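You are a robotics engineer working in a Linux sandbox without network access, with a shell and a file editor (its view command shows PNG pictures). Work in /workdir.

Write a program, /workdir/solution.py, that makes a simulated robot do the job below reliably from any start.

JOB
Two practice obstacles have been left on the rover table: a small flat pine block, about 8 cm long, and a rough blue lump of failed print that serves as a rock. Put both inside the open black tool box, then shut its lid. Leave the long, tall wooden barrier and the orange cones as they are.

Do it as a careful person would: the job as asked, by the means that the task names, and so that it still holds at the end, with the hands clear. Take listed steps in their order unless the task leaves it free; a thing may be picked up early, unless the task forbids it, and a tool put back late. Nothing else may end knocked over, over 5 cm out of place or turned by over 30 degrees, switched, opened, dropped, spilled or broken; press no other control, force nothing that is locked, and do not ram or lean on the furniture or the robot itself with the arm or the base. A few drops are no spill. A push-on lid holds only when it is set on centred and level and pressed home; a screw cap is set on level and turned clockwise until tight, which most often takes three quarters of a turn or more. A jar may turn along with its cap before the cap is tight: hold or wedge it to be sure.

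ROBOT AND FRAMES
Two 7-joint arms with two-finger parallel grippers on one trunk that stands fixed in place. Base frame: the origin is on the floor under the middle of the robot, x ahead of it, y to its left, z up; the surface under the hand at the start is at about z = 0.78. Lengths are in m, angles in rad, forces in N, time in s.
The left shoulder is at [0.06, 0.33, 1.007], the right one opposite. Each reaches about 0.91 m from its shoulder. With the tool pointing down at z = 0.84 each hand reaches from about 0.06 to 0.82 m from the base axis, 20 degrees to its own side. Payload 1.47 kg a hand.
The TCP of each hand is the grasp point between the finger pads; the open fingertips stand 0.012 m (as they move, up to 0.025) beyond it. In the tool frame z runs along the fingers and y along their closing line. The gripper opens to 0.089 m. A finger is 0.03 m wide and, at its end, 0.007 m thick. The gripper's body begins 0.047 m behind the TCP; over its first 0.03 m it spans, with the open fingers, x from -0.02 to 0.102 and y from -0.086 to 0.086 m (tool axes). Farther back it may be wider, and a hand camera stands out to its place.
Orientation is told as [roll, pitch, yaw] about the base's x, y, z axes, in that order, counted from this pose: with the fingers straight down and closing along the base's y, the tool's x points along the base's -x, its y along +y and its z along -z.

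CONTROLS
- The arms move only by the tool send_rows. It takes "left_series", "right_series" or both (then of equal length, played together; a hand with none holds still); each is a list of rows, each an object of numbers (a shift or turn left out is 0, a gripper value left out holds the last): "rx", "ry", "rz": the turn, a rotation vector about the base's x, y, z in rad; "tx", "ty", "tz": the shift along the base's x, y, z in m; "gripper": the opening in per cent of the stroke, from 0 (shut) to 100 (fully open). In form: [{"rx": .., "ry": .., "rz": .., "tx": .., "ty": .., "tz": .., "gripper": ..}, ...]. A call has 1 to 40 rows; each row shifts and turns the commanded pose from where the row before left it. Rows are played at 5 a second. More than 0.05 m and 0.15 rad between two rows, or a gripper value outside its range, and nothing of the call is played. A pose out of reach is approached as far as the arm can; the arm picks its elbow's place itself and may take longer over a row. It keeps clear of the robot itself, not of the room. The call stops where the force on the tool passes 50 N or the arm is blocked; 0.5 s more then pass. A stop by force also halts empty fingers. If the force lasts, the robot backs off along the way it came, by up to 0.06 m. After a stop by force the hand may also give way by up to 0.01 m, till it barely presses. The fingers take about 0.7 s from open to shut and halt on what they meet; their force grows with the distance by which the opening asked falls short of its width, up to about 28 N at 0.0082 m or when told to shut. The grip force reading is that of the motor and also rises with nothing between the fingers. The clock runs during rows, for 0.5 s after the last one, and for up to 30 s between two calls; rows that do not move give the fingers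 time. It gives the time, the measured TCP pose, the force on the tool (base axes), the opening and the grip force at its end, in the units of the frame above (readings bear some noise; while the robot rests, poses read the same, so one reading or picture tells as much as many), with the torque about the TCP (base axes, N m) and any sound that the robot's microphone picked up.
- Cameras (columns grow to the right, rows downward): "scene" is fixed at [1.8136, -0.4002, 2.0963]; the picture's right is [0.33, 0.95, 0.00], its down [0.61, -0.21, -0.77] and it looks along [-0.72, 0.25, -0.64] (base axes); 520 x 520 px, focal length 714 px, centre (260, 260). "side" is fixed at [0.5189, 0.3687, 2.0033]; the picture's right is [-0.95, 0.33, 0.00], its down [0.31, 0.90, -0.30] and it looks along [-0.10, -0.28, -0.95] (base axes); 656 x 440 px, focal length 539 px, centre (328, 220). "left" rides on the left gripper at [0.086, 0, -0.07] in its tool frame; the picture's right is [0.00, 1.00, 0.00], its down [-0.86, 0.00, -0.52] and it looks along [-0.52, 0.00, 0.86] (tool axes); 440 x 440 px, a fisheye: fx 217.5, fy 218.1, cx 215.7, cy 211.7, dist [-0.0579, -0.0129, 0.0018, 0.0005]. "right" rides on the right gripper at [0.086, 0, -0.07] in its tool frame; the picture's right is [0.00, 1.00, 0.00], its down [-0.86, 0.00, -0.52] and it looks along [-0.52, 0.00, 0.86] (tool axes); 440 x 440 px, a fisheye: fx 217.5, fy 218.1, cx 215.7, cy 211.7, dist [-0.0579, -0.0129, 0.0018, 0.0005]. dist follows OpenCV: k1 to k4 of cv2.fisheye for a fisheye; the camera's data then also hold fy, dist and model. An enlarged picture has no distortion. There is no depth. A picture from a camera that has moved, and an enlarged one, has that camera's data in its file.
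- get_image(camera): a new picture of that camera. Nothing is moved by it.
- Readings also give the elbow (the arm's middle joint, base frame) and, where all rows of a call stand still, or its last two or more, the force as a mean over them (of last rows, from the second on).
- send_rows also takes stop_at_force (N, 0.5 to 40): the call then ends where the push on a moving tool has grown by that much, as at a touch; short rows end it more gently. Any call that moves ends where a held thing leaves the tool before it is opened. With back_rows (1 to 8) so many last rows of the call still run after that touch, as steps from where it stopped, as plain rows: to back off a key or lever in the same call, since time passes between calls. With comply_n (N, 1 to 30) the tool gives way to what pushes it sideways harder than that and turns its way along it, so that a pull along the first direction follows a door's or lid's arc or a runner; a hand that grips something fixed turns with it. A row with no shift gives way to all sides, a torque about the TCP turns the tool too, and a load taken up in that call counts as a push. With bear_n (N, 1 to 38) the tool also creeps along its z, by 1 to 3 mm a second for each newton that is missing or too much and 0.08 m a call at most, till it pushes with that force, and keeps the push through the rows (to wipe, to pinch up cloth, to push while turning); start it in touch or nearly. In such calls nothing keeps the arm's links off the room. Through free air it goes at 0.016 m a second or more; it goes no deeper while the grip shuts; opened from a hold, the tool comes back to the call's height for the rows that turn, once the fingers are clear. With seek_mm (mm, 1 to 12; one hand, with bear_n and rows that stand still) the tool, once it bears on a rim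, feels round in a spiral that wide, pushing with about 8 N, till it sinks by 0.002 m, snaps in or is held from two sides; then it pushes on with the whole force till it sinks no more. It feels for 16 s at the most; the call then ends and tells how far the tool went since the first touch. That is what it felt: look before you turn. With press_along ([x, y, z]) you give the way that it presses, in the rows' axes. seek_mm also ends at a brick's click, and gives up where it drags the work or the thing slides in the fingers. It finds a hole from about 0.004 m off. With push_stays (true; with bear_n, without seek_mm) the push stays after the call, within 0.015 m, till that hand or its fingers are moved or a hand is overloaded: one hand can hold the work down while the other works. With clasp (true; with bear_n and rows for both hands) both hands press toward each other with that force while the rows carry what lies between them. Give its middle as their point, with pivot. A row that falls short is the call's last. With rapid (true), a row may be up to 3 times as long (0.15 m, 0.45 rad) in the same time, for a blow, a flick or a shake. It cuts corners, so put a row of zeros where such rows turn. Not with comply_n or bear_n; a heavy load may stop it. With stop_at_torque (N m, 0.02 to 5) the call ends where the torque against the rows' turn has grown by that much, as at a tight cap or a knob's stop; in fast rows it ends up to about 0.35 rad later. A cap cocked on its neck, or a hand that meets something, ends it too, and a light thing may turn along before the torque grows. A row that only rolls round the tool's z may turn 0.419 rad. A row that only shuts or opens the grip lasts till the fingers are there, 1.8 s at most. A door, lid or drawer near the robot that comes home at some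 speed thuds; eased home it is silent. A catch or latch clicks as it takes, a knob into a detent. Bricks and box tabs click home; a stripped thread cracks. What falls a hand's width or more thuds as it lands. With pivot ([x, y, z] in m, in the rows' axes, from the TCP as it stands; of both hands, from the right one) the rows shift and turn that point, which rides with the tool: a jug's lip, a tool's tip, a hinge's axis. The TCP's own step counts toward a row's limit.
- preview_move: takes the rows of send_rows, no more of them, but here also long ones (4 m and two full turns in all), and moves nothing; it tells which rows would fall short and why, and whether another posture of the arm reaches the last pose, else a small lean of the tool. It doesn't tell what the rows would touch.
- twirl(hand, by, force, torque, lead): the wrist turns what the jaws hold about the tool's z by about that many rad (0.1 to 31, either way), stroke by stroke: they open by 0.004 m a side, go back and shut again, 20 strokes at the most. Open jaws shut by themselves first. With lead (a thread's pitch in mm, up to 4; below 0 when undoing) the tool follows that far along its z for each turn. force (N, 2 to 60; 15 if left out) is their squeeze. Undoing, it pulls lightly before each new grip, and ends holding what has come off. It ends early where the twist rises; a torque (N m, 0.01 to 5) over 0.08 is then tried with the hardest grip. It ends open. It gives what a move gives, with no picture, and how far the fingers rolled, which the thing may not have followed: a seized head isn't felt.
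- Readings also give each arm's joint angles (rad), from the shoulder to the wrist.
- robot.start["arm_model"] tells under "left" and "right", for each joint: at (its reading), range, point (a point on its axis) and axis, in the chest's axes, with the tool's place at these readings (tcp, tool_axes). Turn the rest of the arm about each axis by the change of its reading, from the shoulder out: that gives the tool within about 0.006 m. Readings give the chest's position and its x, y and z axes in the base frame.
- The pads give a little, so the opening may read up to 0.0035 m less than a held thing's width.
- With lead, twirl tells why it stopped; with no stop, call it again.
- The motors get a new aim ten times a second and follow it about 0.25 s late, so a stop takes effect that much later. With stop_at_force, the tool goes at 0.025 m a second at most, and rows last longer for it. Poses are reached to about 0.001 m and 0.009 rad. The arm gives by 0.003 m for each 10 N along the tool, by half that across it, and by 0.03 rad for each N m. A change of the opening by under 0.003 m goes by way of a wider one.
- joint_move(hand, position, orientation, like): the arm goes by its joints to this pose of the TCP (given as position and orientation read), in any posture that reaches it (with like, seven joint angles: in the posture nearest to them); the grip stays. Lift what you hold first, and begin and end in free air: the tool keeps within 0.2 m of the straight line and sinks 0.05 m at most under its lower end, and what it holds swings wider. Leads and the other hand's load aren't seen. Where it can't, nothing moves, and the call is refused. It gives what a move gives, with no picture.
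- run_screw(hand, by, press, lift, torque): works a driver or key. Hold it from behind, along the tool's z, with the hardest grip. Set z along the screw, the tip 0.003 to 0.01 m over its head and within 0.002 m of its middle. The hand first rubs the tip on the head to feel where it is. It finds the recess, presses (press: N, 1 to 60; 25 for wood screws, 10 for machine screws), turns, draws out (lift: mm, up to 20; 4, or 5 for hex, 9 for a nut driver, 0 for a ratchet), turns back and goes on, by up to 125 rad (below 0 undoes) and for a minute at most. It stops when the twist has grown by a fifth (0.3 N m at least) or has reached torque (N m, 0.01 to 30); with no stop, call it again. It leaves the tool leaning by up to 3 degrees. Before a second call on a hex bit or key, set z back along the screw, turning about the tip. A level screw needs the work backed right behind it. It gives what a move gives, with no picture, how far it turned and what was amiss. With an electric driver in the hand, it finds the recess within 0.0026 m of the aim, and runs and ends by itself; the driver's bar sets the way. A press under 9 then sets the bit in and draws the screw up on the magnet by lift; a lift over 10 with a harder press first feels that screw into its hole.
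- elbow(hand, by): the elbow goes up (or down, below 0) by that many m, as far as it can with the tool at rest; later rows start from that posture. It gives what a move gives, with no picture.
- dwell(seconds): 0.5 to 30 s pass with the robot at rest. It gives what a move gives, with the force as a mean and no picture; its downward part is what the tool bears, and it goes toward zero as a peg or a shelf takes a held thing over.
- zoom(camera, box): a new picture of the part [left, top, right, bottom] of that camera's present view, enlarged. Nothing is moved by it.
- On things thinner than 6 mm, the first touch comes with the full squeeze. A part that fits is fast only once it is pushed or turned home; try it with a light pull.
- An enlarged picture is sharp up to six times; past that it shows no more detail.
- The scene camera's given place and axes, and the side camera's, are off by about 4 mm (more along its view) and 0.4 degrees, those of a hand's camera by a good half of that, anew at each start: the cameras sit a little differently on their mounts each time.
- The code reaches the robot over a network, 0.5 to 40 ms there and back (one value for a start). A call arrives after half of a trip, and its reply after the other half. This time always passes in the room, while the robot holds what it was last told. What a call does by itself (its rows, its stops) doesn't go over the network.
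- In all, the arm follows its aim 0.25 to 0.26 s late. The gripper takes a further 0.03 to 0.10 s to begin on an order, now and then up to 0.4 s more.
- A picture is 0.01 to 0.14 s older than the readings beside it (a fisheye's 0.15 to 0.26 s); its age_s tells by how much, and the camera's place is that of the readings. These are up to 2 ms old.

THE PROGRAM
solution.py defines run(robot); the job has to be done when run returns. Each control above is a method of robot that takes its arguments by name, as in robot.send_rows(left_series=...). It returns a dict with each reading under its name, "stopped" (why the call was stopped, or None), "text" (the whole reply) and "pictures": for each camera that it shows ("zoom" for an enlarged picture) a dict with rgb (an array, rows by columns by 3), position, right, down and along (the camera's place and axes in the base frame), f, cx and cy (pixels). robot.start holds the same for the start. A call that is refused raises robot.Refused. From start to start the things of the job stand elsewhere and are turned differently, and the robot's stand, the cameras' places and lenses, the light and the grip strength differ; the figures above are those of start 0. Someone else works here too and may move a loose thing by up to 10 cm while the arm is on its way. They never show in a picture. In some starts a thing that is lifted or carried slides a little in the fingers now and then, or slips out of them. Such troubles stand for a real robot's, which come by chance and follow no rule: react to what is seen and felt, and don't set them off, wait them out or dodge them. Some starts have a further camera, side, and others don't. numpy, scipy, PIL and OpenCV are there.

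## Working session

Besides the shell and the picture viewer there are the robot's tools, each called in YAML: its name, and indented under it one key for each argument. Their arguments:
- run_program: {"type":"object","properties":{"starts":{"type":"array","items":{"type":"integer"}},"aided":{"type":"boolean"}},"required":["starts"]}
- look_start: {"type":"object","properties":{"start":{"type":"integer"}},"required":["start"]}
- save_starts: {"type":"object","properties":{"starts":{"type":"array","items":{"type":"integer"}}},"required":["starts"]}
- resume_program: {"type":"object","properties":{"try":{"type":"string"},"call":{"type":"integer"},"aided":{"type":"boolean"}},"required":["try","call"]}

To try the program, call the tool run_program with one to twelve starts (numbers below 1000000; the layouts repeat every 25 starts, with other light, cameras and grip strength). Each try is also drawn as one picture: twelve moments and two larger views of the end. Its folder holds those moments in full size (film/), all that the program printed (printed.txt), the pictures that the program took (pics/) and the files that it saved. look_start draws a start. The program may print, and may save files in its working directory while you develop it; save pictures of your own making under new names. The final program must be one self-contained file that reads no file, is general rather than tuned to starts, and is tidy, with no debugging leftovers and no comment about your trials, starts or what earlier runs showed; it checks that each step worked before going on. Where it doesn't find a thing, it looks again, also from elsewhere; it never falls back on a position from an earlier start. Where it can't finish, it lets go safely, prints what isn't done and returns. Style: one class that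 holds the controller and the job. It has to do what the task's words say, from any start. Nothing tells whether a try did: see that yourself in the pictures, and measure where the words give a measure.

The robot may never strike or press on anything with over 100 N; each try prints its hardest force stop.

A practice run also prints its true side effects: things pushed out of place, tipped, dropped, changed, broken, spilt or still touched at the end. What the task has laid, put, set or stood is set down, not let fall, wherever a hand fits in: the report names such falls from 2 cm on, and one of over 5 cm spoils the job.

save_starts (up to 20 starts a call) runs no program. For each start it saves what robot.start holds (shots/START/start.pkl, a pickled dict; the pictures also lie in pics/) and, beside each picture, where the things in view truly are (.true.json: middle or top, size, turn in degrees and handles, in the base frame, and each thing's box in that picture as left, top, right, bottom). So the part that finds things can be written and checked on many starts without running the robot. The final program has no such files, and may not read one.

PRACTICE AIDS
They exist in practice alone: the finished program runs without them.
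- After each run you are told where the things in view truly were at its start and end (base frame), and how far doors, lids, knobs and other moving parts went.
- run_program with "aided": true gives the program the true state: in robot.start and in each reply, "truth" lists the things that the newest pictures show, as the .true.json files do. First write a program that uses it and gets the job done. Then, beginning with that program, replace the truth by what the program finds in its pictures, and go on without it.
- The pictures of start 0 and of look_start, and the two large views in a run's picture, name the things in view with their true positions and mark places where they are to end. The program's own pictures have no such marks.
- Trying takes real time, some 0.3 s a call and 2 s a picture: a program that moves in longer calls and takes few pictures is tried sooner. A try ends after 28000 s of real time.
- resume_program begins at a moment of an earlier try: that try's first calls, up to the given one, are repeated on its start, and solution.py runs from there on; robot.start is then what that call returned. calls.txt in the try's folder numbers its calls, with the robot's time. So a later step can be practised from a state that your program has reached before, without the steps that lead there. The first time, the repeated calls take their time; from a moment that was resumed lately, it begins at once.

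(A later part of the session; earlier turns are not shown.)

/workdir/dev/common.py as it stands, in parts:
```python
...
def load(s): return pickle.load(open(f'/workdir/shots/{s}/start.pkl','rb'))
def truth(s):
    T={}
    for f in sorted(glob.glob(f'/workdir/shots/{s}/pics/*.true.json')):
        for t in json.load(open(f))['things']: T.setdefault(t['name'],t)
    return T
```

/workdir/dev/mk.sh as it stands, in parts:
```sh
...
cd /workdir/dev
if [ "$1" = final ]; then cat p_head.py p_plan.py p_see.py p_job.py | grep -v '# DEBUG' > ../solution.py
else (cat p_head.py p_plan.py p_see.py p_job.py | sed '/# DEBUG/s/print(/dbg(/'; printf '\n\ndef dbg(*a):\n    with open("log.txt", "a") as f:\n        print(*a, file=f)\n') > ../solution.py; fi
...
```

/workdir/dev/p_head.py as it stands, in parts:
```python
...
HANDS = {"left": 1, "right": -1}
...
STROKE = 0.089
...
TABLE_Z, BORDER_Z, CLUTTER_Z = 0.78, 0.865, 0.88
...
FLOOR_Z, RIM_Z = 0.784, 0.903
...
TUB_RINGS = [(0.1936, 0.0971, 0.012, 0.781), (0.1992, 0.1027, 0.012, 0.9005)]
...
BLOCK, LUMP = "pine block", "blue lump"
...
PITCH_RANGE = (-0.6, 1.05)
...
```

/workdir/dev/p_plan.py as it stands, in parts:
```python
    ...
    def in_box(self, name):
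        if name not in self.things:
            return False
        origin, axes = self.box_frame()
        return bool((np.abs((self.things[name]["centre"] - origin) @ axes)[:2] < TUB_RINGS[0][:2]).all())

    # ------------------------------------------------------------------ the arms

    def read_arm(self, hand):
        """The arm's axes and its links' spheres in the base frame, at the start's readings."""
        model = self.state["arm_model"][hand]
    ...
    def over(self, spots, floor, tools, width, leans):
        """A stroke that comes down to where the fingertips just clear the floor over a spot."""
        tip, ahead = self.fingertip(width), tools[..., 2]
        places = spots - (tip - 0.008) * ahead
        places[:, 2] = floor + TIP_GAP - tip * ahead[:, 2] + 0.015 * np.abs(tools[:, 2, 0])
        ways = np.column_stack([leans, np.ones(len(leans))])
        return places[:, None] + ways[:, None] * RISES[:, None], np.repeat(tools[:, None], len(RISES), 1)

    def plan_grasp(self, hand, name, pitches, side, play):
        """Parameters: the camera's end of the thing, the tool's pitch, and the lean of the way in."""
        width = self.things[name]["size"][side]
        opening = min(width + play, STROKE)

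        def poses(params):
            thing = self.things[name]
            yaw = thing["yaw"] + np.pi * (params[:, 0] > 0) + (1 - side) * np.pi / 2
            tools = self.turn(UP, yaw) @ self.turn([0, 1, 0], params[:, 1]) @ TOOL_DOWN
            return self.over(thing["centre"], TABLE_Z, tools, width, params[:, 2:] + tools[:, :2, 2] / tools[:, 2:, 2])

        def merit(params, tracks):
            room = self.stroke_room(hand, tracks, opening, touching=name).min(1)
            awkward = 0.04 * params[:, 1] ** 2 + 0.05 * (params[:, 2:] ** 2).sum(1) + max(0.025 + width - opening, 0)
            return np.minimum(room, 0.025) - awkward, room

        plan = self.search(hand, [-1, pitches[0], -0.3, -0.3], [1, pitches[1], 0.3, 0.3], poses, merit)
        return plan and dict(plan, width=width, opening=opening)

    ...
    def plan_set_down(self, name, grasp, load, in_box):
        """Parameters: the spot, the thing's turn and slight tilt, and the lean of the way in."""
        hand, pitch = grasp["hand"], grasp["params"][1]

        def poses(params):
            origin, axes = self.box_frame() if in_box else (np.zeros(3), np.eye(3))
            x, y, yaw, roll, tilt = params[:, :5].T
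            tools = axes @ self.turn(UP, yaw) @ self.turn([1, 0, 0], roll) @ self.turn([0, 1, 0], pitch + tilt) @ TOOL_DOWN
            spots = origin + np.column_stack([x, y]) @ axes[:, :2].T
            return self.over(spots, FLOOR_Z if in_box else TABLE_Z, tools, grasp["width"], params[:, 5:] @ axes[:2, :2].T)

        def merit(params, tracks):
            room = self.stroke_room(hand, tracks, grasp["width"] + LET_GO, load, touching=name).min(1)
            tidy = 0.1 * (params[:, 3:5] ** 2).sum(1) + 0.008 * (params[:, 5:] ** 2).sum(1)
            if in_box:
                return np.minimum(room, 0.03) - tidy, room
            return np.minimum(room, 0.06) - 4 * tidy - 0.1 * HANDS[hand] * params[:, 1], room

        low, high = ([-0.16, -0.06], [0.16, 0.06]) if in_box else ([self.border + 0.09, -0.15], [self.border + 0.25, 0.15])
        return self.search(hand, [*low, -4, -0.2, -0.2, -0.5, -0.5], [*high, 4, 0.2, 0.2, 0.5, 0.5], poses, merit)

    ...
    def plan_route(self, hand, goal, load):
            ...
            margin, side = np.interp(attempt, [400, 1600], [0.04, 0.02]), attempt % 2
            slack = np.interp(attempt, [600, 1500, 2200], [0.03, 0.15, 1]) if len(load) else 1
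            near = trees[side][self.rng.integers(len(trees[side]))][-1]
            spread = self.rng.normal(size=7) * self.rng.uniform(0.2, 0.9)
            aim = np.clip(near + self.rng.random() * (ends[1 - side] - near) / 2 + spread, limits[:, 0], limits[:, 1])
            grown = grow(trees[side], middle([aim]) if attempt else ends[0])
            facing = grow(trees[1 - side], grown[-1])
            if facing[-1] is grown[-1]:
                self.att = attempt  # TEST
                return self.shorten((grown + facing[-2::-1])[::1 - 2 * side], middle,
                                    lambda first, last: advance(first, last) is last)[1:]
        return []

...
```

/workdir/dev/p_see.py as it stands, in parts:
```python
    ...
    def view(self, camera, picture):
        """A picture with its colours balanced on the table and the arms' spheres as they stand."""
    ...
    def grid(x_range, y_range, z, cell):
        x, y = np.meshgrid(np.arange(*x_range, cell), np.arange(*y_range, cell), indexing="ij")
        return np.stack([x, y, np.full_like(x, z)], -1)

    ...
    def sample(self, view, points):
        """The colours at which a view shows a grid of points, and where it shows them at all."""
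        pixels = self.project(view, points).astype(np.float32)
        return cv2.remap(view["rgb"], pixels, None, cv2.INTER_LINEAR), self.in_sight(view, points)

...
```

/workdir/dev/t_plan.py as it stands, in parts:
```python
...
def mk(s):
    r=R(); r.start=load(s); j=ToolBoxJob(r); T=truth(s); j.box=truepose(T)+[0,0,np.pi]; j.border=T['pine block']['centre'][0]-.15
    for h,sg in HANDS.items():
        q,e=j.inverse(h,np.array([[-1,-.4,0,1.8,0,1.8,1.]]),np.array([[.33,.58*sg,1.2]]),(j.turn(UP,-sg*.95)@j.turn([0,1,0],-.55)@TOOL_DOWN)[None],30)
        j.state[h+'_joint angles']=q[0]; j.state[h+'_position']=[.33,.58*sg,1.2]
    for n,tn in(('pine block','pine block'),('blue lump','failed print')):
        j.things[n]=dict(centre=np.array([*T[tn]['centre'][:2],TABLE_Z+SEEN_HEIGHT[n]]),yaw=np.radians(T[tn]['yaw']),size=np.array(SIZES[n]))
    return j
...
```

```bash
cd /workdir/dev; cat p_see.py
```

```text
    # ------------------------------------------------------------------ seeing

    def view(self, camera, picture):
        """A picture with its colours balanced on the table and the arms' spheres as they stand."""
        bodies = [self.body(hand, self.joints(hand)[None], self.state[hand + "_width"]) for hand in HANDS]
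        spheres = np.concatenate([np.column_stack([centres[0], radii]) for centres, radii, _, _ in bodies])
        spheres[:, :3] -= picture["position"]
        spheres = spheres[np.linalg.norm(spheres[:, :3], axis=1) > spheres[:, 3] + 0.025]
        view = dict(picture, camera=camera, spheres=spheres, rgb=picture["rgb"].astype(np.float32))
        colours, seen = self.sample(view, self.grid((0.28, 1.1), (-0.6, 0.6), TABLE_Z, 0.02))
        colours = colours[seen]
        colours = colours[np.ptp(colours, axis=1) < 0.35 * colours.max(1)]
        if len(colours) > 20:
            view["rgb"] *= 200 / np.median(colours[colours.sum(1) >= np.median(colours.sum(1))], axis=0)
        return view

    def look(self, *cameras):
        """New views of the given cameras, or of all, once the arms have come to rest."""
        self.act("dwell", seconds=0.5)
        return [self.view(camera, self.robot.get_image(camera=camera)["pictures"][camera])
                for camera in cameras or self.cameras]

    @staticmethod
    def grid(x_range, y_range, z, cell):
        x, y = np.meshgrid(np.arange(*x_range, cell), np.arange(*y_range, cell), indexing="ij")
        return np.stack([x, y, np.full_like(x, z)], -1)

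    @staticmethod
    def project(view, points):
        rays = points - view["position"]
        flat, depth = np.stack([rays @ view["right"], rays @ view["down"]], -1), rays @ view["along"]
        if view.get("model") == "fisheye":
            spread = np.linalg.norm(flat, axis=-1) + 1e-9
            angle = np.arctan2(spread, depth)
            bent = angle * np.polyval([*view["dist"][::-1], 1], angle ** 2)
            scale = np.where(angle < 1.05, bent, 9) / spread
        else:
            scale = 1 / np.maximum(depth, 1e-3)
        return flat * scale[..., None] * [view["f"], view.get("fy", view["f"])] + [view["cx"] - 0.5, view["cy"] - 0.5]

    def in_sight(self, view, points):
        """Which points lie in the picture and behind no part of the arms."""
        pixels = self.project(view, points)
        seen = ((pixels > 3) & (pixels < np.array(view["rgb"].shape[1::-1]) - 4)).all(-1)
        rays = points - view["position"]
        length = np.linalg.norm(rays, axis=-1)
        for *centre, radius in view["spheres"]:
            along = rays @ centre / length
            seen &= (along < 0) | (along > length) | (np.dot(centre, centre) - along ** 2 > radius ** 2)
        return seen

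    def sample(self, view, points):
        """The colours at which a view shows a grid of points, and where it shows them at all."""
        pixels = self.project(view, points).astype(np.float32)
        return cv2.remap(view["rgb"], pixels, None, cv2.INTER_LINEAR), self.in_sight(view, points)

    @staticmethod
    def coloured(name, colours):
        red, green, blue = np.moveaxis(colours, -1, 0)
        if name == LUMP:
            return (blue - red > 0.22 * (blue + red + 30)) & (blue > 1.15 * green)
        return (red - blue > 0.095 * (red + blue + 40)) & (green > 0.68 * red) & (green < 1.02 * red) & (red > 60)

    def find_border(self, views):
        """The x at which the table's wooden near border ends."""
        points = self.grid((0.08, 0.4), (-0.5, 0.5), TABLE_Z, 0.003)
        edges = []
        for view in views:
            colours, seen = self.sample(view, points)
            enough = seen.sum(1) > 40
            wooden = enough & ((self.coloured(BLOCK, colours) & seen).sum(1) > 0.5 * seen.sum(1))
            if wooden.any() and view["position"][0] > 0.15:
                edges.append(points[wooden, 0, 0].max())
        if edges:
            self.border = float(np.median(edges))
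        return bool(edges)

    def box_hulls(self, box, lid):
        """The corners of the tub and of the lid, each a convex body, in the base frame."""
        angles = np.radians([quarter + step for quarter in (0, 90, 180, 270) for step in (1, 30, 60, 89)])
        circle = np.column_stack([np.cos(angles), np.sin(angles)])
        tub, cover = (np.concatenate([np.column_stack([np.sign(circle) * [x - r, y - r] + r * circle, np.full(16, z)])
                                      for x, y, r, z in rings]) for rings in (TUB_RINGS, LID_RINGS))
        cover = HINGE + (cover - HINGE * [0, 1, 0]) @ self.turn([1, 0, 0], lid).T
        return [hull @ self.turn(UP, box[2]).T + [box[0], box[1], 0] for hull in (tub, cover)]

    def flatten(self, view, hulls):
        """A pinhole projection from a view's place that is aimed at the box."""
        ahead = self.unit(np.concatenate(hulls).mean(0) - view["position"])
        across = self.unit(np.cross([0.1, 0, 1], ahead))
        axes = np.column_stack([across, np.cross(ahead, across), ahead])

        def flat(points):
            rays = (points - view["position"]) @ axes
            return (rays[..., :2] / np.maximum(rays[..., 2:], 0.01)).astype(np.float32)
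        return flat

    @staticmethod
    def outside(corners, points):
        """How far plane points lie outside the convex hull of the corners."""
        ring = cv2.convexHull(corners)[:, 0]
        sides = np.roll(ring, -1, 0) - ring
        normals = np.column_stack([sides[:, 1], -sides[:, 0]]) / np.linalg.norm(sides, axis=1, keepdims=True)
        return (points @ normals.T - (ring * normals).sum(1)).max(-1)

    def guess_box(self, views):
        """The place and turn at which the box's sections best fill what is dark in every view."""
        cell, heights = 0.01, (0.8, 0.89, 0.98, 1.07)
        local = self.grid((-0.36, 0.365), (-0.36, 0.365), 0, cell)
        yaws = np.radians(np.arange(0, 360, 5))
        scores = 0
        for z in heights:
            points = self.grid((0.2, 1.25), (-0.8, 0.8), z, cell)
            bright, witnesses = 0, 0
            for view in views:
                colours, seen = self.sample(view, points)
                bright, witnesses = bright + (seen & (colours.max(-1) > 120)), witnesses + seen
            solid = np.where(bright > 0, -1, np.minimum(witnesses, 2) / 2).astype(np.float32)
            layer = []
            for yaw in yaws:
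                section = local @ self.turn(UP, yaw) + z * UP
                distance = np.minimum(self.slab_distance(section, [0, 0, 0.5], [0.195, 0.098, RIM_Z - 0.5]),
                                      self.slab_distance((section - HINGE) @ self.turn([1, 0, 0], self.lid),
                                                         [0, 0.106, 0.027], [0.195, 0.1, 0.027]))
                kernel = (distance < 0) - 0.25 * ((distance > 0.015) & (distance < 0.045))
                layer.append(cv2.filter2D(solid, -1, kernel.astype(np.float32), borderType=cv2.BORDER_CONSTANT))
            scores = scores + np.array(layer)
        turn, row, column = np.unravel_index(scores.argmax(), scores.shape)
        return np.array([*points[row, column, :2], yaws[turn]])

    def outline_edges(self, view, state, shift, reach):
        """Match the box's outline in a view to dark-to-bright edges within reach (m) of it.

        Returns the outline's points as weights on the hulls' corners, the edges' pixels,
        their normals, and how many points were in sight.
        """
        hulls = self.box_hulls(state[:3], state[3])
        corners, flat = np.concatenate(hulls), self.flatten(view, hulls)
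        weights, onward = [], []
        for own, other, offset in ((hulls[0], hulls[1], 0), (hulls[1], hulls[0], len(hulls[0]))):
            ring = np.eye(len(corners))[cv2.convexHull(flat(own), returnPoints=False)[:, 0] + offset]
            for first, last in zip(ring, np.roll(ring, -1, 0)):
                count = int(np.linalg.norm((last - first) @ corners) / 0.008 + 0.6)
                mixed = first + np.outer((np.arange(count) + 0.5) / max(count, 1), last - first)
                mixed = mixed[self.outside(flat(other), flat(mixed @ corners)) > 0.006]
                weights += list(mixed)
                onward += [0.01 * (last - first)] * len(mixed)
        weights, onward = np.reshape(weights, (-1, len(corners))), np.reshape(onward, (-1, len(corners)))
        seen = self.in_sight(view, weights @ corners)
        weights, onward = weights[seen], onward[seen]
        pixels = self.project(view, weights @ corners)
        normals = self.unit(self.project(view, (weights + onward) @ corners) - pixels)[:, ::-1] * [1, -1]
        span = 3 + np.ceil(reach * view["f"] / np.linalg.norm(corners.mean(0) - view["position"]))
        steps = np.arange(-span, span + 0.1, 0.5)
        lines = (pixels + shift * view["f"])[:, None] + normals[:, None] * steps[:, None]
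        grey = map_coordinates(view["rgb"].mean(2), [lines[..., 1], lines[..., 0]], order=1, mode="nearest")
        rise = (grey[:, 4:] - grey[:, :-4]) * (grey[:, :-4] < 125)
        peak = rise[:, 2:-2].argmax(1)[:, None] + np.arange(5)
        near = np.take_along_axis(rise, peak, 1)
        share = np.maximum(near - 0.5 * near[:, 2:3], 0) + 1e-9
        offsets = (steps[2:-2][peak] * share).sum(1) / share.sum(1)
        sharp = near[:, 2] > 30
        edges = pixels + shift * view["f"] + normals * offsets[:, None]
        return weights[sharp], edges[sharp], normals[sharp], len(weights)

    def fit_box(self, views, box, lid):
        """Refine the box's place, turn and lid angle, and each camera's aim, on the outline."""
        known = np.concatenate([self.aims.get(view["camera"], np.zeros(2)) for view in views])
        doubt = np.repeat([0.001 if view["camera"] in self.aims else 0.003 if view["camera"] in HANDS else 0.008
                           for view in views], 2)
        state = np.concatenate([box, [lid], known])
        trust = np.concatenate([[10, 10, 5, 20], 1 / doubt])
        for reach in (0.025, 0.018, 0.012, 0.006, 0.003, 0.002):
            if reach < 0.005 and abs(state[3] - LID_OPEN) < 0.05:
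                state[3], trust[3] = LID_OPEN, 1e5
            found = [self.outline_edges(view, state, shift, reach) for view, shift in zip(views, state[4:].reshape(-1, 2))]

            def misfit(values):
                corners = np.concatenate(self.box_hulls(values[:3], values[3]))
                return np.concatenate([((self.project(view, weights @ corners) + shift * view["f"] - edges) * normals).sum(1)
                                       for view, shift, (weights, edges, normals, _) in zip(views, values[4:].reshape(-1, 2), found)])
            for _ in range(3):
                error = misfit(state)
                slopes = np.column_stack([misfit(state + 1e-5 * step) - error for step in np.eye(len(state))]) / 1e-5
                weight = 0.5 / np.sqrt(1 + (error / (0.5 + 100 * reach)) ** 2)
                pull = np.concatenate([np.zeros(4), state[4:] - known])
                change = np.linalg.lstsq(np.concatenate([slopes * weight[:, None], np.diag(trust)]),
                                         np.concatenate([error * weight, pull * trust]), rcond=None)[0]
                state = state - change / max(1, *np.abs(change[:4]) / [0.02, 0.02, 0.1, 0.1])
                state[3] = np.clip(state[3], -0.02, LID_OPEN + 0.1)
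        matched = np.sum(np.abs(misfit(state)) < 1.2) / max(sum(entry[3] for entry in found), 100)
        return state[:3], state[3], state[4:].reshape(-1, 2), matched

    def find_box(self, views):
        """Update the box's place, its lid and what lies in it; False if its outline is not matched."""
        fits = [] if self.box is None else [self.fit_box(views, self.box, lid) for lid in {self.lid, LID_OPEN, 0.0}]
        if all(fit[3] < 0.6 for fit in fits):
            fits.append(self.fit_box(views, self.guess_box(views), self.lid))
        box, lid, aims, matched = max(fits, key=lambda fit: fit[3])
        print("box", box.round(4), round(np.degrees(lid), 1), [round(float(fit[3]), 2) for fit in fits])  # DEBUG
        if matched < 0.4:
            return False
        for name in filter(self.in_box, self.things):
            thing, turned = self.things[name], box[2] - self.box[2]
            centre = [*box[:2], 0] + self.turn(UP, turned) @ (thing["centre"] - [*self.box[:2], 0])
            thing.update(centre=centre, yaw=thing["yaw"] + turned)
        self.box, self.lid = box, lid
        self.aims.update({view["camera"]: aim for view, aim in zip(views, aims) if view["camera"] not in HANDS})
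        return True

    def sightings(self, name, view, x_range, y_range, cell):
        """Patches of the thing's colour and about its size that a view shows lying on the table.

        A patch that runs out of sight is more doubtful: it may be the end of something longer.
        """
        size = np.array(SIZES[name])
        points = self.grid(x_range, y_range, TABLE_Z + SEEN_HEIGHT[name], cell)
        colours, seen = self.sample(view, points)
        rays = view["position"] - points
        at_border = points[..., 0] + rays[..., 0] * (BORDER_Z - points[..., 2]) / rays[..., 2]
        seen &= np.minimum(at_border, points[..., 0]) > self.border + 0.005
        mask = (self.coloured(name, colours) & seen).astype(np.uint8)
        mask = cv2.morphologyEx(cv2.morphologyEx(mask, cv2.MORPH_CLOSE, np.ones((3, 3))), cv2.MORPH_OPEN, np.ones((3, 3)))
        inner = cv2.erode(seen.astype(np.uint8), np.ones((5, 5)), borderValue=0)
        found = []
        for contour in cv2.findContours(mask, cv2.RETR_EXTERNAL, cv2.CHAIN_APPROX_NONE)[0]:
            (column, row), sides, angle = cv2.minAreaRect(contour)
            centre = points[0, 0] + [row * cell, column * cell, 0]
            yaw = np.radians((90 if sides[0] > sides[1] else 0) - angle)
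            sight = self.unit(view["position"] - centre)
            smear = np.abs(sight @ self.turn(UP, yaw))[:2] / sight[2] * 2 * SEEN_HEIGHT[name]
            extent = (np.sort(sides)[::-1] + 1) * cell - smear
            cut = inner[contour[:, 0, 1], contour[:, 0, 0]].min() == 0
            doubt = STRICTNESS[name] * np.abs(extent / size[:2] - 1).max() + 0.25 * cut
            if (doubt < 0.7 and min(sides) * cell > 0.005
                    and cv2.contourArea(contour) > 0.55 * STRICTNESS[name] * sides[0] * sides[1]):
                found.append({"centre": centre, "yaw": yaw, "extent": extent, "doubt": doubt, "camera": view["camera"],
                              "range": np.linalg.norm(view["position"] - centre)})
        return found

    def find_thing(self, name, views, least_vote=0.2):
        """Search the whole table; the nearest sighting at the place on which the views agree best wins."""
        found = [entry for view in views
                 for entry in self.sightings(name, view, (self.border, self.border + 0.9), (-0.9, 0.9), 0.003)]
        groups = [[other for other in found if np.linalg.norm(other["centre"] - entry["centre"]) < 0.04] for entry in found]
        votes = [sum(max(0.6 - other["doubt"], 0) for other in group)
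                 * 0.4 ** sum(np.linalg.norm(place - entry["centre"]) < 0.04 for place in self.misses[name])
                 for entry, group in zip(found, groups)]
        print("find", name, [(f["camera"], f["centre"][:2].round(3).tolist(), round(float(f["doubt"]), 2)) for f in found])  # DEBUG
        if not found or max(votes) < least_vote:
            return False
        best = min(groups[int(np.argmax(votes))], key=lambda entry: entry["range"] + 2 * entry["doubt"])
        self.things[name] = {"centre": best["centre"], "yaw": best["yaw"], "size": np.array(SIZES[name]), "tilt": 0, "views": []}
        return True

    def dismiss(self, name):
        """Forget where a thing was thought to be, and trust sightings at that place less."""
        self.misses[name].append(self.things.pop(name)["centre"])

    def lump_likeness(self, views, centre):
        """A function that rates poses of the lump (middles of its plate, axes) by the blue that they cover."""
        rays, weights = [], []
        for view in views:
            ahead = self.unit(centre - view["position"])
            across = self.unit(np.cross(ahead, [1, 0, 0]))
            points = centre + self.grid((-0.045, 0.046), (-0.045, 0.046), 0, 0.0025) @ [across, np.cross(ahead, across), ahead]
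            colours, seen = self.sample(view, points)
            rays.append(self.unit(points[seen] - view["position"]).T.astype(np.float32))
            weights.append(np.select([self.coloured(LUMP, colours), colours.max(-1) < 90], [1, -0.5], -1)[seen])
        blue = max(sum(np.sum(weight > 0) for weight in weights), 1)

        def likeness(middles, axes):
            total, inward = 0, axes.transpose(0, 2, 1).astype(np.float32)
            for view, directions, weight in zip(views, rays, weights):
                aim, ways = inward @ (middles - view["position"])[..., None].astype(np.float32), inward @ directions + 1e-9
                depth, half = aim / ways, PLATE[:, None].astype(np.float32) / np.abs(ways)
                plate = np.clip(0.5 + ((depth + half).min(1) - (depth - half).max(1)) / 0.008, 0, 1)
                aim[:, 2] += STRANDS
                off = np.sqrt(np.abs((aim ** 2).sum(1) - (aim * ways).sum(1) ** 2))
                strands = np.clip(0.5 + (STRANDS - off) / 0.003, 0, 1) * (1 - plate)
                total = total + plate @ weight + strands @ (weight * np.where(weight > 0, 0.8, 0.3))
            return total / blue
        return likeness

    def fit_lump(self, views, centre, tilts):
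        """The likeness, middle and axes of the lump's best resting pose within a range of tilts."""
        likeness = self.lump_likeness(views, centre)
        low, high = np.array([-0.015, -0.015, -np.pi, 0, tilts[0]]), np.array([0.015, 0.015, np.pi, np.pi, tilts[1]])
        params = self.rng.uniform(low, high, (1000 if tilts[1] else 200, 5))
        for spread in (0.15, 0.12, 0.1, 0.08, 0.06, 0.04, 0.03, 0.02, 0):
            x, y, yaw, spin, tilt = params.T
            axes = self.turn(UP, yaw) @ self.turn([0, 1, 0], tilt.clip(*tilts)) @ self.turn(UP, spin)
            heights = np.maximum(np.abs(axes[:, 2]) @ PLATE, STRANDS * (1 - axes[:, 2, 2]))
            middles = np.column_stack([centre[0] + x, centre[1] + y, TABLE_Z + heights])
            rated = likeness(middles, axes)
            order = np.argsort(-rated)[:20]
            young = np.repeat(params[order], 10, 0)
            young += spread * (high - low) * self.rng.normal(size=young.shape) * self.rng.random((len(young), 1))
            params = np.concatenate([params[order], young])
        return rated[order[0]], middles[order[0]], axes[order[0]]

    def lies_tipped(self, view, centre):
        """Judge from the latest close views whether the lump lies tipped, and if so, note how.

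        Its yaw is then chosen so that a turn about the y axis of that yaw, along which an edge
        of the plate runs, stands it up.
        """
        lump = self.things[LUMP]
        centre = centre + 0.01 * (view["position"] - centre) / (view["position"][2] - centre[2])
        lump["views"] = (lump["views"][-3:] if np.linalg.norm(centre - lump["centre"]) < 0.03 else []) + [view]
        upright = self.fit_lump(lump["views"], centre, (0, 0))[0]
        tipped, middle, axes = self.fit_lump(lump["views"], centre, (1.55, np.pi))
        print("lump", len(lump["views"]), round(upright, 2), round(tipped, 2), middle.round(3), axes[:, 2].round(2))  # DEBUG
        if upright > tipped + 0.02:
            self.upset = len(lump["views"]) < 2
            return False
        ways = np.cross([axes[:, 0], axes[:, 1], -axes[:, 0], -axes[:, 1]], UP)
        best = np.argmax(ways @ (0.25 * self.turn(UP, lump["yaw"])[:, 0] - axes[:, 2]))
        lump.update(centre=middle, yaw=np.arctan2(ways[best, 1], ways[best, 0]), tilt=np.arccos(axes[2, 2].clip(-1, 1)),
                    size=np.array(SIZES[LUMP])[[1 - best % 2, best % 2, 2]])
        return True

    def look_closely(self, hand, name):
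        """Measure a thing from the hand above it; False if it isn't near where it was thought to be."""
        thing, view = self.things[name], self.look(hand)[0]
        x, y, _ = thing["centre"]
        found = self.sightings(name, view, (x - 0.16, x + 0.16), (y - 0.16, y + 0.16), 0.001)
        print("close", name, [(f["centre"][:2].round(4).tolist(), round(np.degrees(f["yaw"])), f["extent"].round(3).tolist()) for f in found])  # DEBUG
        if not found:
            self.dismiss(name)
            return False
        best = min(found, key=lambda entry: entry["doubt"])
        if not (name == LUMP and self.upset and self.lies_tipped(view, best["centre"])):
            turned = (best["yaw"] - thing["yaw"] + np.pi / 2) % np.pi - np.pi / 2
            thing.update(centre=best["centre"], yaw=thing["yaw"] + turned, tilt=0, size=np.array(SIZES[name]))
        return True
```

```bash
cd /workdir/dev; cat probe.sh lg.sh; for f in pr3.py pr4.py pr5.py pr7.py t_plan.py t_see.py; do echo "=== $f"; cat $f; done; ls ../runs | tail -20
```

```text
# probe.sh FILE: solution.py = development build with FILE's run() appended
sh /workdir/dev/mk.sh; cat /workdir/dev/$1 >> /workdir/solution.py
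sed 's/the force on the tool changed.*pose now.../TOUCH/; s/the commanded pose.*one//; s/np.float64//g; s/array//g' "$@" | grep -v -e '^route' -e '^box.*105.0' | cut -c1-190
=== pr3.py


def truth_of(j, name):
    n = {"blue lump": "failed print"}.get(name, name)
    for cam in j.cameras:
        for t in j.robot.get_image(camera=cam).get("truth", []):
            if t["name"] == n:
                return {k: v for k, v in t.items() if k not in ("box",)}


def tip_over(j, name, side):
    """Probe: turn a thing by a quarter about the closing line and leave it on the table."""
    for _ in range(4):
        if name not in j.things and not j.seek(name):
            dbg("PROBE NOT FOUND", truth_of(j, name)); return False
        g = j.best(j.plan_grasp(h, name, p, side, 0.04) for h in HANDS for p in ((-0.7, -0.6), (0.6, 0.7)))
        if g and all(j.park(h) for h in HANDS if h != g["hand"]) and j.pick_up(name, g): break
    else:
        dbg("PROBE NO GRASP"); return False
    hand = g["hand"]
    place, tool = j.pose(hand)
    j.glide(hand, [place], [tool @ j.turn([0, 1, 0], 1.45 * np.sign(g["params"][1]) * -1)], 0.02)
    dbg("PROBE turned", g["params"].round(2), j.pose(hand)[1][:, 2].round(2))
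    j.let_go(hand); j.things.pop(name, None); j.park(hand)
    found = j.seek(name)
    dbg("PROBE tipped", j.state["time"], found, j.things.get(name), truth_of(j, name))
    return True


def run(robot):
    j = ToolBoxJob(robot)
    j.survey()
    for side in (1, 1, 0):
        if not tip_over(j, "blue lump", side): break
    print(j.stow("blue lump"))
=== pr4.py


def truth_of(j, name):
    n = {"blue lump": "failed print"}.get(name, name)
    for cam in j.cameras:
        for t in j.robot.get_image(camera=cam).get("truth", []):
            if t["name"] == n:
                return {k: v for k, v in t.items() if k not in ("box",)}


def tip_over(j, name, side):
    """Probe: turn a thing by a quarter about the closing line and leave it on the table."""
    for _ in range(4):
        if name not in j.things and not j.seek(name):
            dbg("PROBE NOT FOUND", truth_of(j, name)); return False
        g = j.best(j.plan_grasp(h, name, p, side, 0.04) for h in HANDS for p in ((-0.7, -0.6), (0.6, 0.7)))
        if g and all(j.park(h) for h in HANDS if h != g["hand"]) and j.pick_up(name, g): break
    else:
        dbg("PROBE NO GRASP"); return False
    hand = g["hand"]
    place, tool = j.pose(hand)
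    j.glide(hand, [place], [tool @ j.turn([0, 1, 0], 1.45 * np.sign(g["params"][1]) * -1)], 0.02)
    dbg("PROBE turned", g["params"].round(2), j.pose(hand)[1][:, 2].round(2))
    j.let_go(hand); j.things.pop(name, None); j.park(hand)
    found = j.seek(name)
    dbg("PROBE tipped", j.state["time"], found, j.things.get(name), truth_of(j, name))
    return True


def run(robot):
    j = ToolBoxJob(robot)
    j.survey()
    if j.things["blue lump"]["centre"][0] < 0.37:
        tip_over(j, "blue lump", 1)
    else:
        tip_over(j, "pine block", 1)
    j.things = {}
    print([j.stow(n) for n in SIZES])
    print([truth_of(j, n) for n in SIZES])
    print(j.shut_lid())
=== pr5.py


def truth_of(j, name):
    n = {"blue lump": "failed print"}.get(name, name)
    for cam in j.cameras:
        for t in j.robot.get_image(camera=cam).get("truth", []):
            if t["name"] == n:
                return {k: v for k, v in t.items() if k not in ("box",)}


class Dropper(ToolBoxJob):
    drops = {"pine block": 1, "blue lump": 3}
    fall_at = None

    def carry(self, name, grasp):
        self.carried, self.up = name, grasp["tools"][-1].T @ UP
        self.armed = self.drops[name] > 0
        super().carry(name, grasp)
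        self.armed = False

    def legs(self, hand, first, last):
        return super().legs(hand, first, last)

    def plan_route(self, hand, goal, load):
        route = super().plan_route(hand, goal, load)
        if len(load) and getattr(self, "armed", False) and route:
            corners = [self.joints(hand), *route]
            Q = np.concatenate([np.linspace(a, b, 20) for a, b in zip(corners, corners[1:])])
            P = self.forward(hand, Q)[0]
            s = np.concatenate([[0], np.cumsum(np.linalg.norm(np.diff(P, axis=0), axis=1))])
            i = int(np.searchsorted(s, np.random.default_rng().uniform(0.05, 0.8) * s[-1]))
            self.fall_at = Q[i]
            return corners[1:i // 20 + 1] + [Q[i]]
        return route

    def reach(self, hand, posture):
        ok = super().reach(hand, posture)
        if self.fall_at is not None and np.abs(posture - self.fall_at).max() < 1e-6 and self.holds(hand):
            place, tool = self.pose(hand)
            self.act("send_rows", **{hand + "_series": [{"gripper": float(min(100 * (self.state[hand + "_width"] + 0.012) / STROKE, 100))}]})
            self.act("dwell", seconds=1.0)
            self.grip(hand, 0)
            self.drops[self.carried] -= 1
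            self.fall_at, self.armed = None, False
            t = truth_of(self, self.carried)
            print("DROP", self.carried, place.round(2), "tilt", round(np.degrees(np.arccos(min((tool @ self.up)[2], 1)))), "->", t and (t["centre"], t["tilt"]))
            return False
        return ok


def run(robot):
    Dropper(robot).run()
=== pr7.py


def truth_of(j, name):
    n = {"blue lump": "failed print"}.get(name, name)
    for cam in j.cameras:
        for t in j.robot.get_image(camera=cam).get("truth", []):
            if t["name"] == n:
                return {k: v for k, v in t.items() if k not in ("box",)}


class Dropper(ToolBoxJob):
    drops = {"pine block": 0, "blue lump": 6}
    fall_at = None

    def carry(self, name, grasp):
        self.carried, self.up = name, grasp["tools"][-1].T @ UP
        self.armed = self.drops[name] > 0
        super().carry(name, grasp)
        self.armed = False

    def legs(self, hand, first, last):
        return super().legs(hand, first, last)

    def plan_route(self, hand, goal, load):
        route = super().plan_route(hand, goal, load)
        if len(load) and getattr(self, "armed", False) and route:
            corners = [self.joints(hand), *route]
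            Q = np.concatenate([np.linspace(a, b, 20) for a, b in zip(corners, corners[1:])])
            P = self.forward(hand, Q)[0]
            s = np.concatenate([[0], np.cumsum(np.linalg.norm(np.diff(P, axis=0), axis=1))])
            i = int(np.searchsorted(s, np.random.default_rng().uniform(0.0, 0.7) * s[-1]))
            self.fall_at = Q[i]
            return corners[1:i // 20 + 1] + [Q[i]]
        return route

    def reach(self, hand, posture):
        ok = super().reach(hand, posture)
        if self.fall_at is not None and np.abs(posture - self.fall_at).max() < 1e-6 and self.holds(hand):
            place, tool = self.pose(hand)
            self.act("send_rows", **{hand + "_series": [{"gripper": float(min(100 * (self.state[hand + "_width"] + 0.012) / STROKE, 100))}]})
            self.act("dwell", seconds=1.0)
            self.grip(hand, 0)
            self.drops[self.carried] -= 1
            self.fall_at, self.armed = None, False
            t = truth_of(self, self.carried)
            print("DROP", self.carried, place.round(2), "tilt", round(np.degrees(np.arccos(min((tool @ self.up)[2], 1)))), "->", t and (t["centre"], t["tilt"]))
            return False
        return ok


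def run(robot):
    j = Dropper(robot)
    j.survey()
    for _ in range(10):
        name = "blue lump"
        if name not in j.things and not j.seek(name): print("LOST"); break
        t = truth_of(j, name)
        if j.in_box(name) or (t and t["tilt"] > 30) or not j.drops[name]: break
        grasp = j.choose_grasp(name)
        if not grasp: print("NO GRASP"); break
        if all(j.park(hand) for hand in HANDS if hand != grasp["hand"]) and j.pick_up(name, grasp):
            j.carry(name, grasp)
            j.park(grasp["hand"])
=== t_plan.py
import sys,time; from common import *; from calib import truepose
exec(''.join(l for f in('head','plan','see','job') for l in open(f'p_{f}.py') if 'DEBUG' not in l))
class R: pass
def mk(s):
    r=R(); r.start=load(s); j=ToolBoxJob(r); T=truth(s); j.box=truepose(T)+[0,0,np.pi]; j.border=T['pine block']['centre'][0]-.15
    for h,sg in HANDS.items():
        q,e=j.inverse(h,np.array([[-1,-.4,0,1.8,0,1.8,1.]]),np.array([[.33,.58*sg,1.2]]),(j.turn(UP,-sg*.95)@j.turn([0,1,0],-.55)@TOOL_DOWN)[None],30)
        j.state[h+'_joint angles']=q[0]; j.state[h+'_position']=[.33,.58*sg,1.2]
    for n,tn in(('pine block','pine block'),('blue lump','failed print')):
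        j.things[n]=dict(centre=np.array([*T[tn]['centre'][:2],TABLE_Z+SEEN_HEIGHT[n]]),yaw=np.radians(T[tn]['yaw']),size=np.array(SIZES[n]))
    return j
np.set_printoptions(precision=2,suppress=True,linewidth=200)
f=lambda p,sl=slice(0,0):'    none' if p is None else f"{p['room']*1000:4.0f}/{p['worth']*1000:3.0f}{p['params'][sl] if sl.stop else ''}"
if __name__=='__main__':
  for s in map(int,sys.argv[1:]):
    j=mk(s); t=time.time(); o=f'{s:2}'
    if s%10==0: print(j.joints('left'),j.joints('right'),load(s)['left_position'])
    for n in SIZES:
        g=j.choose_grasp(n); ld=j.load_of(n,g); p=j.plan_set_down(n,g,ld,g['direct']); h=g['hand']; rest=j.joints(h)
        j.state[h+'_width']=g['opening']; r1=j.plan_route(h,g['entry'],()); j.state[h+'_joint angles']=g['entry']; j.state[h+'_width']=g['width']; r2=j.plan_route(h,p['entry'],ld)
        j.state[h+'_joint angles']=p['entry']; r3=j.plan_route(h,rest,()); j.state[h+'_joint angles']=rest
        al=p['tools'][-1]@(ld[len(ld)//2-1,:3]-ld[0,:3]); j.things[n].update(centre=p['places'][-1]+p['tools'][-1]@ld[:,:3].mean(0),yaw=np.arctan2(al[1],al[0]))
        o+=f" | {n[:4]} {h[0]} {'D' if g['direct'] else 'R'} g {f(g,slice(1,2)):16} s {f(p,slice(3,5)):22} r{len(r1)}{len(r2)}{len(r3)}"
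    l=j.best(map(j.plan_lid,HANDS)); h=l['hand']; j.state[h+'_width']=HANDLE_OPENING
    print(o,f"| lid {h[0]} {f(l,slice(2,5))} r{len(j.plan_route(h,l['entry'],()))}",round(time.time()-t),flush=True)
=== t_see.py
from t_plan import *
np.set_printoptions(precision=1,suppress=True,linewidth=200)
wrap=lambda a,p=2*np.pi:(a+p/2)%p-p/2
for s in map(int,sys.argv[1:]):
    r=R(); r.start=load(s); T=truth(s); tp=truepose(T)+[0,0,np.pi]; o=f"{s:5} {len(r.start['pictures'])}"
    for cams in (('scene','side','left','right'),('scene','left','right')):
        j=ToolBoxJob(r); t=time.time()
        V=[j.view(c,r.start['pictures'][c]) for c in cams if c in r.start['pictures']]
        j.find_border(V); g=j.guess_box(V); b,l,a,m=j.fit_box(V,g,LID_OPEN)
        e=lambda b:np.r_[(b-tp)[:2]*1000,np.degrees(wrap(b[2]-tp[2]))]
        o+=f" | {(j.border-T['pine block']['centre'][0]+.15)*1000:.0f} f{e(b)} m{m:.2f}"
        for n,tn in(('pine block','pine block'),('blue lump','failed print')):
            if j.find_thing(n,V): th=j.things[n]; o+=f" {np.linalg.norm((th['centre']-T[tn]['centre'])[:2])*1000:.0f}"
            else: o+=' NONE'
    print(o,flush=True)
017_start43
018_start25
018_start42
019_start25
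019_start42
020_start0
020_start1
020_start18
020_start2
020_start3
020_start9
021_start1019
021_start12
021_start6
022_start1
022_start13
022_start14
022_start18
022_start3
022_start5
```

```bash
cd /workdir/dev; cat common.py; cat > t_lay.py <<'E'
from t_plan import *
from PIL import Image, ImageDraw
im=Image.new('RGB',(1100,700),'white'); d=ImageDraw.Draw(im)
P=lambda x,y:(550-y*600,680-x*700)
col={}
for s in range(20):
    T=truth(s); b=T['pine block']['centre'][0]-.15
    for n,t in T.items():
        c=t.get('centre') or t.get('top'); 
        if c is None or 'size' not in t: continue
        k=n.rstrip(' 0123456789'); cc=col.setdefault(k,['red','blue','green','orange','purple','black','brown','cyan','magenta','gray','olive','navy','teal','pink'][len(col)%14])
        a=np.radians(t.get('yaw',0)); h=np.array(t['size'][:2])/2; R_=np.array([[np.cos(a),-np.sin(a)],[np.sin(a),np.cos(a)]])
        pts=[P(*(np.array(c[:2])-[b,0]+R_@(h*q))) for q in ((1,1),(1,-1),(-1,-1),(-1,1),(1,1))]
        d.line(pts,fill=cc)
        if s==0: print(n,np.round(c,3),np.round(t['size'],3),cc)
for x in np.arange(0,.9,.1): d.text((5,P(x,0)[1]),f'{x:.1f}',fill='black'); d.line([P(x,.85),P(x,.83)],fill='black')
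for y in np.arange(-.8,.81,.2): d.text((P(0,y)[0],688),f'{y:.1f}',fill='black')
im.save('../view/lay.png')
E
python t_lay.py
```

```text
import pickle,json,glob,numpy as np
def load(s): return pickle.load(open(f'/workdir/shots/{s}/start.pkl','rb'))
def truth(s):
    T={}
    for f in sorted(glob.glob(f'/workdir/shots/{s}/pics/*.true.json')):
        for t in json.load(open(f))['things']: T.setdefault(t['name'],t)
    return T
pine block [ 0.39 -0.2   0.79] [0.08 0.05 0.02] red
tool box [0.71 0.05 0.78] [0.37 0.18] blue
failed print [0.34 0.33 0.79] [0.04 0.03 0.02] green
```

View /workdir/view/lay.png

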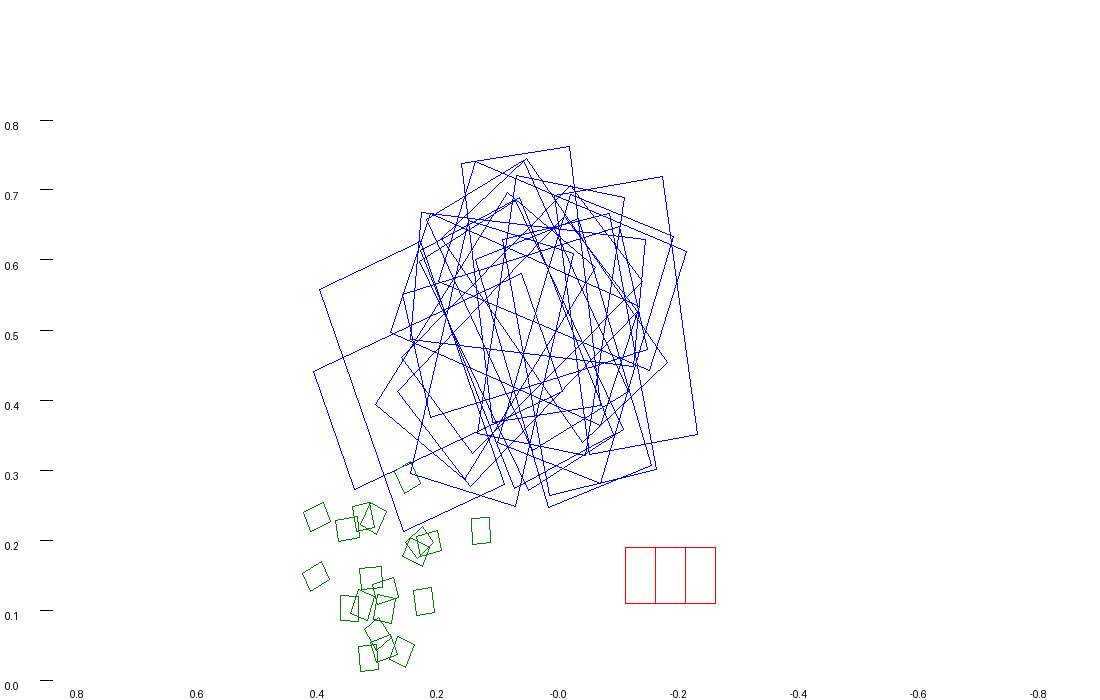

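```bash
cd /workdir/dev; cat > t_lay2.py <<'E'
from t_plan import *
from PIL import Image
tiles=[]
for s in (0,3,7,12,15,18):
    j=mk(s); st=load(s); cam='side' if 'side' in st['pictures'] else 'scene'
    v=j.view(cam,st['pictures'][cam]); pts=j.grid((j.border-.05,j.border+.95),(-.8,.8),TABLE_Z,.0035)
    c,seen=j.sample(v,pts); c=np.clip(c,0,255).astype(np.uint8)[::-1,::-1].copy()
    for x in (0,.2,.4): c[int((.95-x)/.0035),::4]=(255,0,0)
    for y in (-.4,-.2,0,.2,.4): c[::4,int((.8-y)/.0035)]=(255,0,0)
    tiles.append(c)
Image.fromarray(np.concatenate([np.concatenate(tiles[:3],1),np.concatenate(tiles[3:],1)])).save('../view/lay2.png')
E
python t_lay2.py
```

```text
(no output)
```

View /workdir/view/lay2.png

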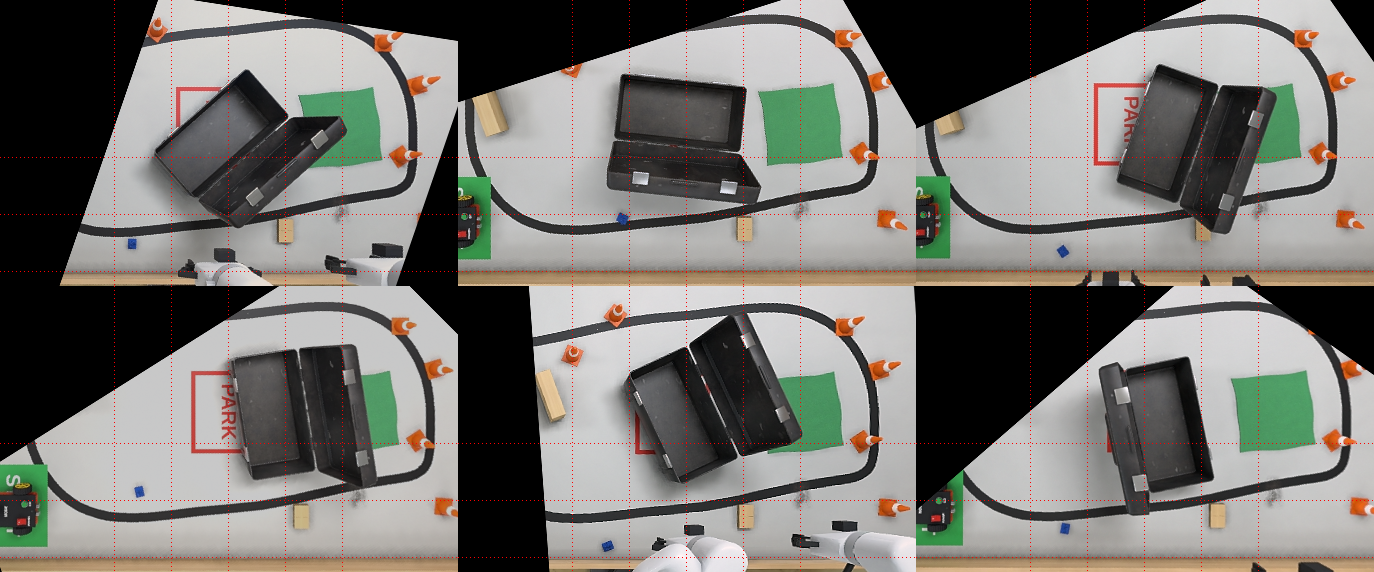

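```bash
cd /workdir/dev; mkdir -p old/v18 && cp p_*.py old/v18/ && python - <<'E'
import re
def sub(f,a,b):
    s=open(f).read(); assert s.count(a)==1,(f,a,s.count(a)); open(f,'w').write(s.replace(a,b))
sub('p_plan.py','                self.att = attempt  # TEST\n','                self.att = attempt  # DEBUG\n')
sub('p_plan.py','''[:2] < TUB_RINGS[0][:2]).all())
''','''[:2] < TUB_RINGS[0][:2]).all())

    def stowed(self, name):
        """Whether a thing lies in the box, and the lump there is known to be the right way up."""
        return self.in_box(name) and not (name == LUMP and self.upset)
''')
sub('p_plan.py','''    def plan_grasp(self, hand, name, pitches, side, play):
        """Parameters: the camera's end of the thing, the tool's pitch, and the lean of the way in."""
        width = self.things[name]["size"][side]
        opening = min(width + play, STROKE)
''','''    def release_pitch(self, name, params):
        """The pitch at which a tool that has grasped a thing sets it down as upright as it can."""
        return np.clip(params[..., 1] - np.sign(params[..., 0]) * self.things[name]["tilt"], *PITCH_RANGE)

    def plan_grasp(self, hand, name, pitches, side, play):
        """Parameters: the camera's end of the thing, the tool's pitch, and the lean of the way in."""
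        width, tilt = self.things[name]["size"][side], self.things[name]["tilt"]
        opening, floor = min(width + play, STROKE), FLOOR_Z if self.in_box(name) else TABLE_Z
''')
sub('p_plan.py','''            return self.over(thing["centre"], TABLE_Z, tools,''','''            return self.over(thing["centre"], floor, tools,''')
sub('p_plan.py','''            awkward = 0.04 * params[:, 1] ** 2 + 0.05 * (params[:, 2:] ** 2).sum(1) + max(0.025 + width - opening, 0)
            return np.minimum(room, 0.025) - awkward, room
''','''            awkward = 0.05 * (params[:, 2:] ** 2).sum(1) + max(0.025 + width - opening, 0)
            if tilt:
                return np.minimum(3 * room, 0.025) - awkward + 0.02 * np.abs(self.release_pitch(name, params) - params[:, 1]), room
            return np.minimum(room, 0.025) - awkward - 0.04 * params[:, 1] ** 2, room
''')
sub('p_plan.py','dict(plan, width=width, opening=opening)','dict(plan, width=width, opening=opening, turning=tilt > 0)')
sub('p_plan.py','''        hand, pitch = grasp["hand"], grasp["params"][1]
''','''        hand, pitch = grasp["hand"], self.release_pitch(name, grasp["params"]) if grasp["turning"] else grasp["params"][1]
''')
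sub('p_plan.py','''            return np.minimum(room, 0.06) - 4 * tidy - 0.1 * HANDS[hand] * params[:, 1], room

        low, high = ([-0.16, -0.06], [0.16, 0.06]) if in_box else ([self.border + 0.09, -0.15], [self.border + 0.25, 0.15])
''','''            across = 0 if grasp["turning"] else -0.1 * HANDS[hand] * params[:, 1]
            return np.minimum(2 * room, 0.04) - 4 * tidy + across, room

        low, high = ([-0.16, -0.06], [0.16, 0.06]) if in_box else ([self.border + 0.09, -0.3], [self.border + 0.25, 0.3])
''')
E
grep -n "level" p_plan.py
```

```text
352:        A load is carried low and level; it gets more slack only as long as no such way turns up.
359:        height, level = end_places[:, 2].max(), end_tools[0, 2]
367:            blocked = (places[:, 2] > height + slack) | (tools[:, 2] @ level < np.cos(min(0.3 + 3 * slack, np.pi)))
373:            """The mean of some postures, moved so that a load hangs level at the carrying height."""
379:            upright = Rotation.align_vectors([UP], [tools[0] @ level])[0].as_matrix()
```

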